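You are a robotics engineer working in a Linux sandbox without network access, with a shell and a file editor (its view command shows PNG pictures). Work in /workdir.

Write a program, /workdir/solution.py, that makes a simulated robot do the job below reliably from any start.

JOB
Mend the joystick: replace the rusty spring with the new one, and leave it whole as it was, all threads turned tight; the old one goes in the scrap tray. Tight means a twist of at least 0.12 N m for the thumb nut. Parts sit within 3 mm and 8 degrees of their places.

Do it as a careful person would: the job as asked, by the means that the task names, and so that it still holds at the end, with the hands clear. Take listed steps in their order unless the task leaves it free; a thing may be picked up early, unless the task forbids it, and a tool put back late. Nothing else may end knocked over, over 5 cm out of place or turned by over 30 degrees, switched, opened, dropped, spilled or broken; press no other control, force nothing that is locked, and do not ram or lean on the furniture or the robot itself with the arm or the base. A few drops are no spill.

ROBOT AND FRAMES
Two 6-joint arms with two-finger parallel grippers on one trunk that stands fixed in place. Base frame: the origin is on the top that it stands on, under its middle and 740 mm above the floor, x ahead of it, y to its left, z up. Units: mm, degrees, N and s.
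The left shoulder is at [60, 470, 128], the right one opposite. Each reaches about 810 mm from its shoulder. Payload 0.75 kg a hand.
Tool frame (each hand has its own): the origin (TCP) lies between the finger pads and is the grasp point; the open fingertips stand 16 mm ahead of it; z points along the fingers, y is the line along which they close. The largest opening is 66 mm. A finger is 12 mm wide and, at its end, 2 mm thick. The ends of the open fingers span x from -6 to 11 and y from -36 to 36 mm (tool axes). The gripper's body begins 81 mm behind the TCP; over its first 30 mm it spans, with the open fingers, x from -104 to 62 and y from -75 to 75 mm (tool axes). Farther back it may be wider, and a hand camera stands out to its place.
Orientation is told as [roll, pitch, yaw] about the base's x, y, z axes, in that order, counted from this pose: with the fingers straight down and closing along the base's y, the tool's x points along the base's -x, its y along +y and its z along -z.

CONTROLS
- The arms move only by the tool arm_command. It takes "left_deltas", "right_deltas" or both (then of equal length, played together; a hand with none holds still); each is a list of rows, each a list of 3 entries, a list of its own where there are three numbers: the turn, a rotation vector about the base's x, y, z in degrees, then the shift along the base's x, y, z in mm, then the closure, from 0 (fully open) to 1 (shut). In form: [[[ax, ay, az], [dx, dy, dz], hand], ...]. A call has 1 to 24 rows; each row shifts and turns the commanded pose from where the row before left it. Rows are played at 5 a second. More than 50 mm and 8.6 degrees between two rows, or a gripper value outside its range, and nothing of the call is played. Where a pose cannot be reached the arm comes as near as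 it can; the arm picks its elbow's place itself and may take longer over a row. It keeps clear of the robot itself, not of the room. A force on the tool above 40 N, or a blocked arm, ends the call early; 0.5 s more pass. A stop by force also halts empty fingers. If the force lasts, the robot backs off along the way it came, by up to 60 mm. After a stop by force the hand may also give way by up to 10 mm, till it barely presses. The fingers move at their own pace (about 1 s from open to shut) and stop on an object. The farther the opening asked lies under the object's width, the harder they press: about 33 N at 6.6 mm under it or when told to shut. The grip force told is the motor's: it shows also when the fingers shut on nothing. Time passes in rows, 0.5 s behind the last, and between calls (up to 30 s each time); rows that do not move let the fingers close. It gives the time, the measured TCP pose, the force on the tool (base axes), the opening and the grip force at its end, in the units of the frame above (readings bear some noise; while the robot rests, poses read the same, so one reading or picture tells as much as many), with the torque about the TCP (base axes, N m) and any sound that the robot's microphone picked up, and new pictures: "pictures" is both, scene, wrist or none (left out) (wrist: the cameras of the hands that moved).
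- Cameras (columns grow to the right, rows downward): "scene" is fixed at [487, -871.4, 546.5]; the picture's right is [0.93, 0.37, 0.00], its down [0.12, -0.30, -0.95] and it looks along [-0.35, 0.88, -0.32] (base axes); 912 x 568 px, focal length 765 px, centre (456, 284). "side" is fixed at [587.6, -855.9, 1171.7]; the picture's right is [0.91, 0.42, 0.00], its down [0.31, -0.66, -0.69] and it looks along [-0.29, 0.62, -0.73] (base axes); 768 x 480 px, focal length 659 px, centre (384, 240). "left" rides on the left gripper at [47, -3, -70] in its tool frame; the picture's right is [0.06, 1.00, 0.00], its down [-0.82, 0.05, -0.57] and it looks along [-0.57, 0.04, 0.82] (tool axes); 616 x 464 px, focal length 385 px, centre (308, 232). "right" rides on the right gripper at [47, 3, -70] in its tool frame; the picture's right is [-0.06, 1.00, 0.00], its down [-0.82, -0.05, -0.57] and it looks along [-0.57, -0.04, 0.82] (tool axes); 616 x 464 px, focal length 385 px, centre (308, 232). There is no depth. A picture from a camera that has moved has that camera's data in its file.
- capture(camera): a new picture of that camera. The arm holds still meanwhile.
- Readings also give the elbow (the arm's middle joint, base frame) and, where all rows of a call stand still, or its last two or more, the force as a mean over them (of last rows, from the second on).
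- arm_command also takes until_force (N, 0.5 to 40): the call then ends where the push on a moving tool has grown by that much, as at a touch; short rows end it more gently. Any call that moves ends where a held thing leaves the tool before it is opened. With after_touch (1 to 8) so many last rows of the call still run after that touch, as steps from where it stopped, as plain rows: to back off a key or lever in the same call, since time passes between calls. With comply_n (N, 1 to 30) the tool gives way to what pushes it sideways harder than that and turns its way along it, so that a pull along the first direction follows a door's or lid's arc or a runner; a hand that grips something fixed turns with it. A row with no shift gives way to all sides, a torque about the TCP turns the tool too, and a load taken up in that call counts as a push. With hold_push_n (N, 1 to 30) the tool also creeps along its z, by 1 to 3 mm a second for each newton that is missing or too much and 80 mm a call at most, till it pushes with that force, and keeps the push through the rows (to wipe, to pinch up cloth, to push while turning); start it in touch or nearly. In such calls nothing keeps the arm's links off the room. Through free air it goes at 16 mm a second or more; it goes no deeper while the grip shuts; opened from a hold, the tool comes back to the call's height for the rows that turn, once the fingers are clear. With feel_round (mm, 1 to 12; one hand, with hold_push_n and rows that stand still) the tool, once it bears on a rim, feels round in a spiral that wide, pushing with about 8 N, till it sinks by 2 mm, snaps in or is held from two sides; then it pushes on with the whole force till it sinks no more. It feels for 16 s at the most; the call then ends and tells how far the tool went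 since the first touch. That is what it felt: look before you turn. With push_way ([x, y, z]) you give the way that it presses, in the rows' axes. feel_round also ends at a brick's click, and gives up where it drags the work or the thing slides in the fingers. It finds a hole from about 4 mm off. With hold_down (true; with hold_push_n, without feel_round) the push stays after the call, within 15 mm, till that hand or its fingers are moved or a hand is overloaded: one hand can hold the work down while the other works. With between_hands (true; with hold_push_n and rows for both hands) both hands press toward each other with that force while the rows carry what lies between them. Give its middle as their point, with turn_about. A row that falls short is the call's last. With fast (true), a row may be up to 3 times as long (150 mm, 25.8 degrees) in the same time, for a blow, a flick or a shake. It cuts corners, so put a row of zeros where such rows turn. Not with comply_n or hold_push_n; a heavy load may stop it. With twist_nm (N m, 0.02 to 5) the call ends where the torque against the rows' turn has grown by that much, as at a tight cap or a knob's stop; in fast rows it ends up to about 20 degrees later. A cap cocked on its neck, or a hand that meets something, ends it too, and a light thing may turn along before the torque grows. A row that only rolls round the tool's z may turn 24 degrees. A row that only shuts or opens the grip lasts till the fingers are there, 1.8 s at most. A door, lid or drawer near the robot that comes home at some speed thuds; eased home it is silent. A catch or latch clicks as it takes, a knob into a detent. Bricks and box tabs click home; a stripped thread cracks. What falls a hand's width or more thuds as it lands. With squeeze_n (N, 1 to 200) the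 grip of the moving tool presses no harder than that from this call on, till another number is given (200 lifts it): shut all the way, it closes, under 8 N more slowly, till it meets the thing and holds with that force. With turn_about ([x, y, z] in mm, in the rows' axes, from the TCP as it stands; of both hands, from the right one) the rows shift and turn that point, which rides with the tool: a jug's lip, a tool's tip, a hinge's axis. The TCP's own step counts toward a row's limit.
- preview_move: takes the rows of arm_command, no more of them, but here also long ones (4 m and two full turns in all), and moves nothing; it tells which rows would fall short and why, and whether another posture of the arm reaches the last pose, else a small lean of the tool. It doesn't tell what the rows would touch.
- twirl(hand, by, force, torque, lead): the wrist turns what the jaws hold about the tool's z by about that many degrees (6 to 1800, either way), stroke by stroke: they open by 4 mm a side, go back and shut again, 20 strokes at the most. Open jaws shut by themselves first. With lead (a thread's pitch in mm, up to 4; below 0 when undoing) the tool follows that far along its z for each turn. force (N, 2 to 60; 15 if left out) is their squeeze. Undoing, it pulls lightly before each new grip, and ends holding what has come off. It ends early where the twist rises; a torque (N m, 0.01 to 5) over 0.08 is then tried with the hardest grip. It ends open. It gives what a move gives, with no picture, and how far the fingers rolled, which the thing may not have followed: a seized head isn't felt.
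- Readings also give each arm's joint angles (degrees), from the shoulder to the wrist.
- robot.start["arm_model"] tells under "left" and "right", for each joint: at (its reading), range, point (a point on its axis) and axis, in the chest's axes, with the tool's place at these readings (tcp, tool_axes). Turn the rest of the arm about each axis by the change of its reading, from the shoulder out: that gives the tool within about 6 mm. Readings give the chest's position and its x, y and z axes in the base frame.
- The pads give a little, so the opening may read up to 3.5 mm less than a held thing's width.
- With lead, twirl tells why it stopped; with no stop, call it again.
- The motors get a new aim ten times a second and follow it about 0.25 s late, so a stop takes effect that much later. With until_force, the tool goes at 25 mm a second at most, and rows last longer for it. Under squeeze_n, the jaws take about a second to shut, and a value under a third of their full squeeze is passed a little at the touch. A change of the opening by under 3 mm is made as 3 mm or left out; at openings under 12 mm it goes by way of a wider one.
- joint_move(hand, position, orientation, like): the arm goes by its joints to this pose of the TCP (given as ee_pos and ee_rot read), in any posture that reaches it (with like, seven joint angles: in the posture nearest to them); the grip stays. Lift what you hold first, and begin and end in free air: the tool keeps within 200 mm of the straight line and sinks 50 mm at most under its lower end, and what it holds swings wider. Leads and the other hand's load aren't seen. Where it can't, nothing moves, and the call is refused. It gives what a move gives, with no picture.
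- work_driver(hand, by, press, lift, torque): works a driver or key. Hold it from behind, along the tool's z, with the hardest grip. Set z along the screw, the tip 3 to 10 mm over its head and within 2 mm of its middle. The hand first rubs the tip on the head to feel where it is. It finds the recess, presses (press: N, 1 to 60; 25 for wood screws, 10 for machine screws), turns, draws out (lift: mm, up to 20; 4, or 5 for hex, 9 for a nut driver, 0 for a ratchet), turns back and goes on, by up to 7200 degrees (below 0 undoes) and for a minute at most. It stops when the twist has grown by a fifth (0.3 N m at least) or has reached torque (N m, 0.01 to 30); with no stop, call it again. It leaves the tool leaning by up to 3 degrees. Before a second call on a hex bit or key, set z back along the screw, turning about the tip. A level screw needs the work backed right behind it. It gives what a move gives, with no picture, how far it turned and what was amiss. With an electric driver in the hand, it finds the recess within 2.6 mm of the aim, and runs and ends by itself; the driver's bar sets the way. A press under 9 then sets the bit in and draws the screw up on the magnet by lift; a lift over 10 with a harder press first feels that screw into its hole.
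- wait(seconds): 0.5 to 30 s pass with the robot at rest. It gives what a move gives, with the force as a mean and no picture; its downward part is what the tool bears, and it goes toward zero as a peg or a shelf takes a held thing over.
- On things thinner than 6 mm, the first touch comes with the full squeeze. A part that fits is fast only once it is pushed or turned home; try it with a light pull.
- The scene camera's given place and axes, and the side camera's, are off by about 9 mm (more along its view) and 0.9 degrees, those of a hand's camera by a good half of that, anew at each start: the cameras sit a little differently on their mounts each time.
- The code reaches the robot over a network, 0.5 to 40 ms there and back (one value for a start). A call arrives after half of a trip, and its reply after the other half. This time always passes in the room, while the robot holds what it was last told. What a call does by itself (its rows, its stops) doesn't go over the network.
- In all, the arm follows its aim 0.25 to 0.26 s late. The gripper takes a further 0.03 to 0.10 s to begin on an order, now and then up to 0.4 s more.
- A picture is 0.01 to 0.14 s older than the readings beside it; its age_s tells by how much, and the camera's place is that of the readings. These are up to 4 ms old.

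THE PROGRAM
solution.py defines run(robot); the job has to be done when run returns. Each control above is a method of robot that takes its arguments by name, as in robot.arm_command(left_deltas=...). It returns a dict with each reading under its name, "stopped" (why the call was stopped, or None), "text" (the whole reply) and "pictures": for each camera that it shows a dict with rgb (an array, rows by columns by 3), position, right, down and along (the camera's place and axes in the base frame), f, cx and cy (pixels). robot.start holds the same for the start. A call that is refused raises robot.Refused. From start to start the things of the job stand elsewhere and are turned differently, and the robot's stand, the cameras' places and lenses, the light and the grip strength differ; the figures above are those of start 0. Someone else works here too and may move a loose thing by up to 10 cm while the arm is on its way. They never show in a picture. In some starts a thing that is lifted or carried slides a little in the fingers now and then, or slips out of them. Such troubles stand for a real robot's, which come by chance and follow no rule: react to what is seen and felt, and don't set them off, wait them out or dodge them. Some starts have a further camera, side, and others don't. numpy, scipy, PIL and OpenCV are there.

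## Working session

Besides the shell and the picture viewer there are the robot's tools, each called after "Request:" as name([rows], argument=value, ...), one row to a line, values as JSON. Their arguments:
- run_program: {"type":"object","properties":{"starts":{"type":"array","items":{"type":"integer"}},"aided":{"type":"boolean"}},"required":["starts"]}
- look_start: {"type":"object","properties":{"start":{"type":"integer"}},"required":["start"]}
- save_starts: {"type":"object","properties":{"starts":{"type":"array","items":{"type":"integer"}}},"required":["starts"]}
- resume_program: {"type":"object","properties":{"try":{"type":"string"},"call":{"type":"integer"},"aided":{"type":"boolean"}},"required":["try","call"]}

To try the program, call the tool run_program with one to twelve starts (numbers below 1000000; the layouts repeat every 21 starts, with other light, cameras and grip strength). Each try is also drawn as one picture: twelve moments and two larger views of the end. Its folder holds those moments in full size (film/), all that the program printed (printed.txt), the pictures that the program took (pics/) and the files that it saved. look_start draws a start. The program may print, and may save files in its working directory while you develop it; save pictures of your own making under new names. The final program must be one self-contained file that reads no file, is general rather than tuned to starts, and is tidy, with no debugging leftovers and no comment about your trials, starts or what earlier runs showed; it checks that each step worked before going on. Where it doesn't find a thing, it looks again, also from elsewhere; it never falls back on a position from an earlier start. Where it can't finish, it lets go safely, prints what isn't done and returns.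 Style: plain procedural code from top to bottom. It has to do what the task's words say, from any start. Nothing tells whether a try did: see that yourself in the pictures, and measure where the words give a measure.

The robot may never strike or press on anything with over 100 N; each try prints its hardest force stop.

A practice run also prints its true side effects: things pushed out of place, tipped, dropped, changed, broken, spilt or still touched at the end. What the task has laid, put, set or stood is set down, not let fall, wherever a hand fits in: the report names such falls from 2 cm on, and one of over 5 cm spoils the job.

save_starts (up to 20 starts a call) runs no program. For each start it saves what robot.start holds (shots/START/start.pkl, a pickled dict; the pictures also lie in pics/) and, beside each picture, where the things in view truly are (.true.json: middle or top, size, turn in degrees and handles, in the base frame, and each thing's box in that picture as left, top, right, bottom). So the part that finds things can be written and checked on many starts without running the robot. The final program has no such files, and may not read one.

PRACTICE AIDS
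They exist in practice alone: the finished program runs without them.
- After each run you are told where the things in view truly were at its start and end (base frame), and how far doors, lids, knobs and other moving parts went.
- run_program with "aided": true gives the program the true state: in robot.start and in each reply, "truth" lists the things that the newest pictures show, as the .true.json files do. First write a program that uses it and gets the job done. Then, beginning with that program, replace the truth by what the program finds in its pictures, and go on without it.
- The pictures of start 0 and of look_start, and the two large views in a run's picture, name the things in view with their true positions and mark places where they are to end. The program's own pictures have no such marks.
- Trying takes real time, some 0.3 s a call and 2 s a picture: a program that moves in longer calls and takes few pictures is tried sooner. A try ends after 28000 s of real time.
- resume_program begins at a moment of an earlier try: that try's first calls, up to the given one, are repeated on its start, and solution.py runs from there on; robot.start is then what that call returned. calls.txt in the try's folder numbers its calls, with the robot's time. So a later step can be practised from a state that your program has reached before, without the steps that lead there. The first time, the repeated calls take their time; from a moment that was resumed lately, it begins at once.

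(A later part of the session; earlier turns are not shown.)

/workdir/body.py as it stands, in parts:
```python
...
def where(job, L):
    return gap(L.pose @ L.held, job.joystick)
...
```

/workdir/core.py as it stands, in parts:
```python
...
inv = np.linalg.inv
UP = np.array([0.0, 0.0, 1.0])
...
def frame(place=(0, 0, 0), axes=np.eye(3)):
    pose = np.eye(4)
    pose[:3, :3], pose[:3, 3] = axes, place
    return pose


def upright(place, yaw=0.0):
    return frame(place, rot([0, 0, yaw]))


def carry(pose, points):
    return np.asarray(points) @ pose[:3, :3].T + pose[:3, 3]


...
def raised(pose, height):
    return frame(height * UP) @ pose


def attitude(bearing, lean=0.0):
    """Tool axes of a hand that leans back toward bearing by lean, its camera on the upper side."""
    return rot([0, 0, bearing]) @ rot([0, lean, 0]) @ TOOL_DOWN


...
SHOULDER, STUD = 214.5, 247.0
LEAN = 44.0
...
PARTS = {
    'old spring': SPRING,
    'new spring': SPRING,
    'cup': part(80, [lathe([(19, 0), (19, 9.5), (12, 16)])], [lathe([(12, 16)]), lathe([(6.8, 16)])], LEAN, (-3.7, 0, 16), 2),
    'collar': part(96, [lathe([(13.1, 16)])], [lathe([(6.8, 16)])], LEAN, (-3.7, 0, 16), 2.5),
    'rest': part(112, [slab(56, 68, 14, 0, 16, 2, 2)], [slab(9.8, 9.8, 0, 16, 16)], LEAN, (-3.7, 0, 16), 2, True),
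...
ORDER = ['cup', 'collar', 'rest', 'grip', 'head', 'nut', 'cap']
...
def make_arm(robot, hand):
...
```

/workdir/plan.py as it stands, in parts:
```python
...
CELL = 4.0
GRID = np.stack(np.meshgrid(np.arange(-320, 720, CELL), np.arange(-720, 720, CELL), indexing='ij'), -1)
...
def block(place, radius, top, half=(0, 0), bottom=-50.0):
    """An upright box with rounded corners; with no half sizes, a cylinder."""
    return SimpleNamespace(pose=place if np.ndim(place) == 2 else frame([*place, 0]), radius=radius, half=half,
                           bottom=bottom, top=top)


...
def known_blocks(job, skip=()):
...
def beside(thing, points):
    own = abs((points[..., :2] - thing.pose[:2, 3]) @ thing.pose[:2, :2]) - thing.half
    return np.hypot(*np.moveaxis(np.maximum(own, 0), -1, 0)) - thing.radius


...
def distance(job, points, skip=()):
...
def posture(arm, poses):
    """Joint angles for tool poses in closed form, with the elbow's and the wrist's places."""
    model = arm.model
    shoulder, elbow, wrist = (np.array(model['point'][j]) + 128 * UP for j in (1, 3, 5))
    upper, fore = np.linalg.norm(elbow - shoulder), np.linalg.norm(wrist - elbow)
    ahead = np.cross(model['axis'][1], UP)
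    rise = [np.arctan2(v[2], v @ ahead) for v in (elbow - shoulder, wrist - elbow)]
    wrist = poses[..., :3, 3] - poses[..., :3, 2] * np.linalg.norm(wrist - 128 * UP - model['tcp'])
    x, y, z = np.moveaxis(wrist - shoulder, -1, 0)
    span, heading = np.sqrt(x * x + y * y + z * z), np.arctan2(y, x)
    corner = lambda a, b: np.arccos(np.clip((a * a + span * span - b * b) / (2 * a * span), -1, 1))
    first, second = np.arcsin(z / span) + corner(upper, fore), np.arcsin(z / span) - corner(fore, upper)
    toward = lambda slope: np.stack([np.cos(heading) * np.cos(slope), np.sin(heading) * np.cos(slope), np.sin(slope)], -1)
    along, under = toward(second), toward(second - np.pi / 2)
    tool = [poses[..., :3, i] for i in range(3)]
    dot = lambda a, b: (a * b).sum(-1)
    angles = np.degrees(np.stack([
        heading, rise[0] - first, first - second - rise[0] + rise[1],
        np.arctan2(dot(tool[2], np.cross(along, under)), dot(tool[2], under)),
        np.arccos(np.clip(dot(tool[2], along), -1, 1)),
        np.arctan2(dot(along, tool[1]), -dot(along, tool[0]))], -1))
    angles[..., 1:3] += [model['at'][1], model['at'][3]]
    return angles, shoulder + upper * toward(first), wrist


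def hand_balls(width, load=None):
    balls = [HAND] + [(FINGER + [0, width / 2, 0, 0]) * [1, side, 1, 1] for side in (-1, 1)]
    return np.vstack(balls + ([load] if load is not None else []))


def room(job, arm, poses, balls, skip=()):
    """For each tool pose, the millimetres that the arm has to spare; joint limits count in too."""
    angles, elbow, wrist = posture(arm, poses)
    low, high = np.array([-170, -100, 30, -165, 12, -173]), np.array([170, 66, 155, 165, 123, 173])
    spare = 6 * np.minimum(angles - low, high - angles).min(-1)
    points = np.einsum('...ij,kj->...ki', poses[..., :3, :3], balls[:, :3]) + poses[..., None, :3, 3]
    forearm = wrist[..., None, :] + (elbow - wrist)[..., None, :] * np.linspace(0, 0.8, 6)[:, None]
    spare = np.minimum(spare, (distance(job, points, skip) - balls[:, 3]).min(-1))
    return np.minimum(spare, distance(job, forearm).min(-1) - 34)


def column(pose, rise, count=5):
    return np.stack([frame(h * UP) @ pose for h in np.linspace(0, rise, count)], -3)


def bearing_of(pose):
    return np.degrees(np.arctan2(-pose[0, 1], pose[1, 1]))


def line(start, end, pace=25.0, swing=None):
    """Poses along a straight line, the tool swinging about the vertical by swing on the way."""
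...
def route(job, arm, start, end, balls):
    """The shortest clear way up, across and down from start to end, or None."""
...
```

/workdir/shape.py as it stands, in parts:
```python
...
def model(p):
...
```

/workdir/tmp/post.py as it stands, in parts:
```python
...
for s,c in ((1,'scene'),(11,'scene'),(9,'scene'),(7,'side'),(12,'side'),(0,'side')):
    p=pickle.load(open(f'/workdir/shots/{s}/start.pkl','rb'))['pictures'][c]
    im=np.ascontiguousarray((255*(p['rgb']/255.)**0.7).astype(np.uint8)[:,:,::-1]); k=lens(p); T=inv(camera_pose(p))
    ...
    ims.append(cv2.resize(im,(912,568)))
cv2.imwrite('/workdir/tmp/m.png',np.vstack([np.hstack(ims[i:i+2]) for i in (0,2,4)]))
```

```bash
cd /workdir && python3 - <<'E'
s=open('plan.py').read()
s=s.replace("""    angles[..., 1:3] += [model['at'][1], model['at'][3]]
    return angles,""","""    angles[..., 1:3] += [model['at'][1], model['at'][3]]
    angles[..., [0, 3, 5]] *= np.sign(model['axis'][0][2])
    return angles - arm.offsets,""")
s=s.replace("np.array([-170, -100, 30, -165, 12, -173]), np.array([170, 66, 155, 165, 123, 173])","np.array([-170, -100, 30, -165, 12, -174]), np.array([170, 68, 157, 165, 125, 174])")
s+='''

def grasp(name, bearing, lean=None):
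    """The tool's pose in the part's frame."""
    axes = attitude(bearing, PARTS[name].lean if lean is None else lean)
    return frame(PARTS[name].height * UP - axes @ PARTS[name].pad, axes)


def opening(name):
    return min(PARTS[name].width + 22, 66)


def bearings(name, step=15):
    return (90, 270) if PARTS[name].keyed else range(0, 360, step)


def ease(arm, poses):
    """A mild liking for postures near the middle of the joints' ranges."""
    angles = posture(arm, poses)[0]
    return -(abs(angles - [0, 0, 95, 0, 75, 0]) @ [0, 0, 0.03, 0.02, 0.02, 0.008])


def ranked(job, arm, name, tools, rise, skip):
    spare = room(job, arm, column(tools, rise), hand_balls(opening(name)), skip).min(-1)
    merit = np.minimum(spare, 28) + ease(arm, tools)
    return [(tools[i], spare[i]) for i in np.argsort(-merit) if spare[i] > 0]


def stick_grasps(job, arm, name):
    seat = raised(job.joystick, PARTS[name].seat)
    tools = np.array([seat @ grasp(name, b) for b in bearings(name)])
    return [(inv(seat) @ t, spare) for t, spare in ranked(job, arm, name, tools, STUD + 20 - seat[2, 3], ['stick'])]


def table_grasps(job, arm, name, leans):
    pose = job.loose[name]
    tools = np.array([pose @ grasp(name, b, lean) for lean in leans for b in bearings(name)])
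    return [(inv(pose) @ t, spare) for t, spare in ranked(job, arm, name, tools, 70, [name])]


def parking_spots(job, arm, name, hold, keep_clear):
    """Poses on the table for a part held by hold, the roomiest and nearest first."""
    places = np.c_[GRID[::5, ::5].reshape(-1, 2), np.zeros(GRID[::5, ::5, 0].size)]
    radius = np.hypot(*PARTS[name].hull[:, :2].T).max()
    far = np.linalg.norm(places - job.joystick[:3, 3], axis=1)
    spare = distance(job, places) - radius
    for x, y, z, r in keep_clear:
        sideways = np.maximum(np.hypot(places[:, 0] - x, places[:, 1] - y) - radius, 0)
        spare = np.minimum(spare, np.hypot(sideways, max(z - PARTS[name].hull[:, 2].max(), 0)) - r)
    good = (spare > 18) & (far < 420)
    poses = np.array([upright(p, yaw - bearing_of(hold)) for p in places[good] for yaw in range(0, 360, 30)])
    if not len(poses):
        return []
    spare = np.minimum(np.repeat(spare[good], 12), room(job, arm, poses @ hold, hand_balls(opening(name))))
    merit = np.minimum(spare, 30) + ease(arm, poses @ hold) - 0.01 * np.repeat(far[good], 12)
    return [poses[i] for i in np.argsort(-merit) if spare[i] > 8]
'''
open('plan.py','w').write(s)
E
cat > lay.py <<'E'
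import json,glob,pickle,time
exec(open('/workdir/core.py').read()); exec(open('/workdir/plan.py').read())
np.set_printoptions(linewidth=200, suppress=True, precision=1)
LOG=lambda *a:None
def truth(s):
    th={}
    for n in (s%21,s%21+21):
        for f in glob.glob(f'/workdir/shots/{n}/pics/*.true.json'):
            t=json.load(open(f)); t=t['things'] if isinstance(t,dict) else t
            for x in t: th[x['name']]=x
    P=lambda n:upright(th[n]['centre'][:2]+[0],th[n]['yaw'])
    B=s%21 in(0,9)
    J=upright(th['hand rest']['centre'][:2]+[0],th['hand rest']['yaw']) if 'hand rest' in th else upright([150,100,0],90 if B else -90)
    tray=upright([220,400,0],90) if B else upright(J[:3,3]+[-70,-300,0],-90)
    leaf=P('joystick leaflet') if 'joystick leaflet' in th else upright([-150,-100,0],90)
    return SimpleNamespace(J=J,tray=tray,leaf=leaf,spring=P('new spring'),B=B)
def world(s):
    t=truth(s)
    tall=beside(block(t.leaf,1,1,(215,102)),GRID)<0
    tall|=(GRID[...,0]>355) if t.B else (GRID[...,0]<t.J[0,3]-235)
    away=cv2.distanceTransform((~tall).astype(np.uint8),cv2.DIST_L2,5)*CELL
    return SimpleNamespace(joystick=t.J,tray=t.tray,stacked=['old spring']+ORDER,loose={'new spring':t.spring},clutter=[(away,275)]),tall
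E
cat > tmp/p2.py <<'E'
exec(open('/workdir/lay.py').read())
ims=[]
for s in range(21):
    t0=time.time()
    job,tall=world(s)
    rb=SimpleNamespace(start=pickle.load(open(f'/workdir/shots/{s}/start.pkl','rb'))); L=make_arm(rb,'left'); R=make_arm(rb,'right')
    im=np.where(tall,150,255).astype(np.uint8)
    for b in known_blocks(job): im[beside(b,GRID)<0]=90
    im=cv2.resize(cv2.cvtColor(im,cv2.COLOR_GRAY2BGR),None,fx=1.6,fy=1.6,interpolation=0)
    P=lambda p:(int((p[1]+720)/2.5),int((p[0]+320)/2.5))
    def mark(pose,tool,r,col):
        cv2.circle(im,P(pose[:2,3]),int(r/2.5),col,1); cv2.line(im,P(pose[:2,3]),P(carry(tool,[-108,0,-98])),col,1)
    g=table_grasps(job,L,'new spring',[LEAN]); keep=[]; msg=''
    if g:
        tool=job.loose['new spring']@g[0][0]; b=hand_balls(52); keep=np.c_[carry(tool,b[:,:3]),b[:,3]]; mark(job.loose['new spring'],tool,15,(255,0,0)); msg+='new %.0f@%.0f '%(g[0][1],bearing_of(tool))
    else: msg+='new NONE '
    for name in ORDER[::-1]+['old spring']:
        g=stick_grasps(job,L,name)
        if not g: msg+=name+' NOGRASP '; continue
        hold=g[0][0]; top=raised(job.joystick,262)@hold
        msg+='%s %.0f@%.0f'%(name[:4],g[0][1],bearing_of(top)); job.stacked.remove(name)
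        if name=='old spring':
            ok=[(room(job,L,column(upright(job.tray[:3,3]+[x,y,4],a)@hold,70),hand_balls(52)).min()) for a in range(0,360,30) for x in(-15,15) for y in(-25,25)]
            msg+=' tray %.0f'%max(ok); break
        for k,p in enumerate(parking_spots(job,L,name,hold,keep)[:30]):
            r=route(job,L,top,raised(p@hold,20),hand_balls(40))
            if r is not None: break
        else: msg+=' NOSPOT '; continue
        msg+='>%d/%.0f '%(k,room(job,L,p@hold,hand_balls(opening(name))))
        job.loose[name]=p; mark(p,p@hold,PARTS[name].width/2,(0,0,255) if PARTS[name].lean else (0,160,0))
    g=table_grasps(job,L,'new spring',[LEAN]); msg+=' new %s'%(g and round(g[0][1]))
    print(s,msg,'%.0fs'%(time.time()-t0))
    im=np.ascontiguousarray(im[60:330,130:530]); cv2.putText(im,str(s),(5,15),0,0.5,(0,0,0)); ims.append(im)
ims+=[ims[0]*0]*4
cv2.imwrite('/workdir/tmp/m.png',np.vstack([np.hstack(ims[i:i+5]) for i in range(0,25,5)]))
E
sed -i 's/return np.stack(\[frame(h \* UP) @ pose for h in np.linspace(0, rise, count)\], -3)/return np.stack([raised(pose, h) for h in np.linspace(0, rise, count)], -3)/' plan.py; python3 tmp/p2.py
```

```text
0 new 7@82 cap 134@-75>0/36 nut 129@-75>0/35 head 92@-0>0/34 grip 79@-0>0/31 rest 12@-0 NOSPOT coll 36@30 NOSPOT cup 36@30 NOSPOT old  17@15 tray -6 new 17 8s
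1 new 21@22 cap 134@-75>0/37 nut 130@-75>0/37 head 102@-0>0/32 grip 90@-0>0/43 rest 30@-0>0/39 coll 30@-0>0/32 cup 30@-0>0/30 old  17@-0 tray -6 new 21 2s
2 new 23@-29 cap 127@-90>0/38 nut 125@-90>0/33 head 126@-0>0/31 grip 92@-0>0/36 rest 67@-0>0/30 coll 34@-15>0/34 cup 34@-15>1/33 old  17@-15 tray -9 new 23 2s
3 new NONE cap 127@-90>0/38 nut 125@-90>0/33 head 126@-0>0/31 grip 92@-0>0/36 rest 67@-0>0/31 coll 34@-15>1/32 cup 34@-15>0/33 old  17@-15 tray -9 new [] 2s
4 new 24@-96 cap 134@-75>0/40 nut 130@-75>0/44 head 125@-0>0/32 grip 90@-0>0/32 rest 54@-0>0/32 coll 54@-0>0/35 cup 38@-0>0/32 old  17@-0 tray -6 new 24 2s
5 new 31@-18 cap 101@-75>0/30 nut 92@-75>0/30 head 70@-0>1/29 grip 55@-0>0/29 rest 5@-0>16/12 coll 29@165>0/32 cup 29@135>0/22 old  17@60 tray -6 new 22 3s
6 new 6@-113 cap 122@-75>0/35 nut 115@-75>0/37 head 72@-0>0/42 grip 57@-0>0/31 rest 44@-180 NOSPOT coll 44@-165 NOSPOT cup 38@-165 NOSPOT old  17@-165 tray -6 new 6 9s
7 new 19@62 cap 89@-75>0/34 nut 80@-75>0/30 head 42@-0>0/29 grip 78@-180>0/30 rest 40@-180>2/20 coll 37@-180>1/20 cup 30@-180>8/15 old  17@-180 tray -6 new 19 2s
8 new 28@4 cap 94@-75>0/32 nut 84@-75>0/30 head 47@-0>0/29 grip 85@-180>0/30 rest 40@-180>0/9 coll 37@-180>0/11 cup 30@-180>0/8 old  17@-180 tray -6 new 18 1s
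9 new NONE cap 134@-75>0/36 nut 129@-75>0/35 head 92@-0>0/34 grip 79@-0>0/31 rest 12@-0 NOSPOT coll 36@30 NOSPOT cup 36@30 NOSPOT old  17@15 tray -6 new 9 8s
10 new 10@14 cap 134@-75>0/40 nut 130@-75>0/44 head 125@-0>0/36 grip 90@-0>0/35 rest 54@-0>0/38 coll 54@-0>0/36 cup 38@-0>1/34 old  17@-0 tray -6 new 10 2s
11 new 32@-139 cap 134@-75>0/40 nut 130@-75>0/44 head 125@-0>0/32 grip 90@-0>0/32 rest 54@-0>14/33 coll 54@-0>22/28 cup 38@-0>28/23 old  17@-0 tray -6 new 32 6s
12 new 17@24 cap 135@-75>0/40 nut 130@-75>0/44 head 125@-0>0/37 grip 90@-0>0/45 rest 54@-0>0/32 coll 54@-0>0/39 cup 38@-0>0/32 old  17@-0 tray -6 new 17 2s
13 new 12@66 cap 107@-75>0/33 nut 108@-75>0/30 head 97@-0>1/34 grip 54@-0>8/32 rest 36@-0 NOSPOT coll 29@165>0/28 cup 31@150>7/13 old  17@-0 tray -6 new 12 5s
14 new 15@-98 cap 135@-75>0/36 nut 130@-75>0/44 head 125@-0>0/33 grip 90@-0>0/33 rest 54@-0>0/38 coll 54@-0>5/25 cup 38@-0>16/18 old  17@-0 tray -6 new 15 3s
15 new 32@59 cap 107@-75>0/31 nut 108@-75>0/44 head 97@-0>1/35 grip 55@-0>0/31 rest 41@-0>2/26 coll 54@15>3/29 cup 38@15>5/26 old  17@15 tray -6 new 27 3s
16 new 2@114 cap 134@-75>0/40 nut 130@-75>0/44 head 125@-0>0/35 grip 90@-0>0/32 rest 54@-0>0/32 coll 53@-0>2/30 cup 38@-0>3/30 old  17@-0 tray -6 new 2 2s
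17 new 24@38 cap 68@-75>0/34 nut 63@-75>0/34 head 31@-0>0/29 grip 55@-180>0/30 rest 40@-180>8/14 coll 37@-180>0/11 cup 30@-180>5/9 old  17@-180 tray -6 new 18 2s
18 new 20@-90 cap 135@-75>0/34 nut 130@-75>0/32 head 123@-0>0/34 grip 90@-0>0/47 rest 54@-0>0/30 coll 54@-0>0/29 cup 38@-0>13/18 old  17@-0 tray -6 new 20 3s
19 new 4@112 cap 134@-75>0/40 nut 130@-75>0/44 head 125@-0>0/33 grip 90@-0>0/37 rest 54@-0>0/32 coll 51@-0>10/34 cup 37@-0>14/28 old  17@-0 tray -6 new 4 3s
20 new 27@-173 cap 135@-75>0/40 nut 130@-75>0/44 head 125@-0>0/32 grip 90@-0>0/30 rest 54@-0>9/30 coll 51@-0>2/34 cup 37@-0>11/29 old  17@-0 tray -6 new 27 3s
```

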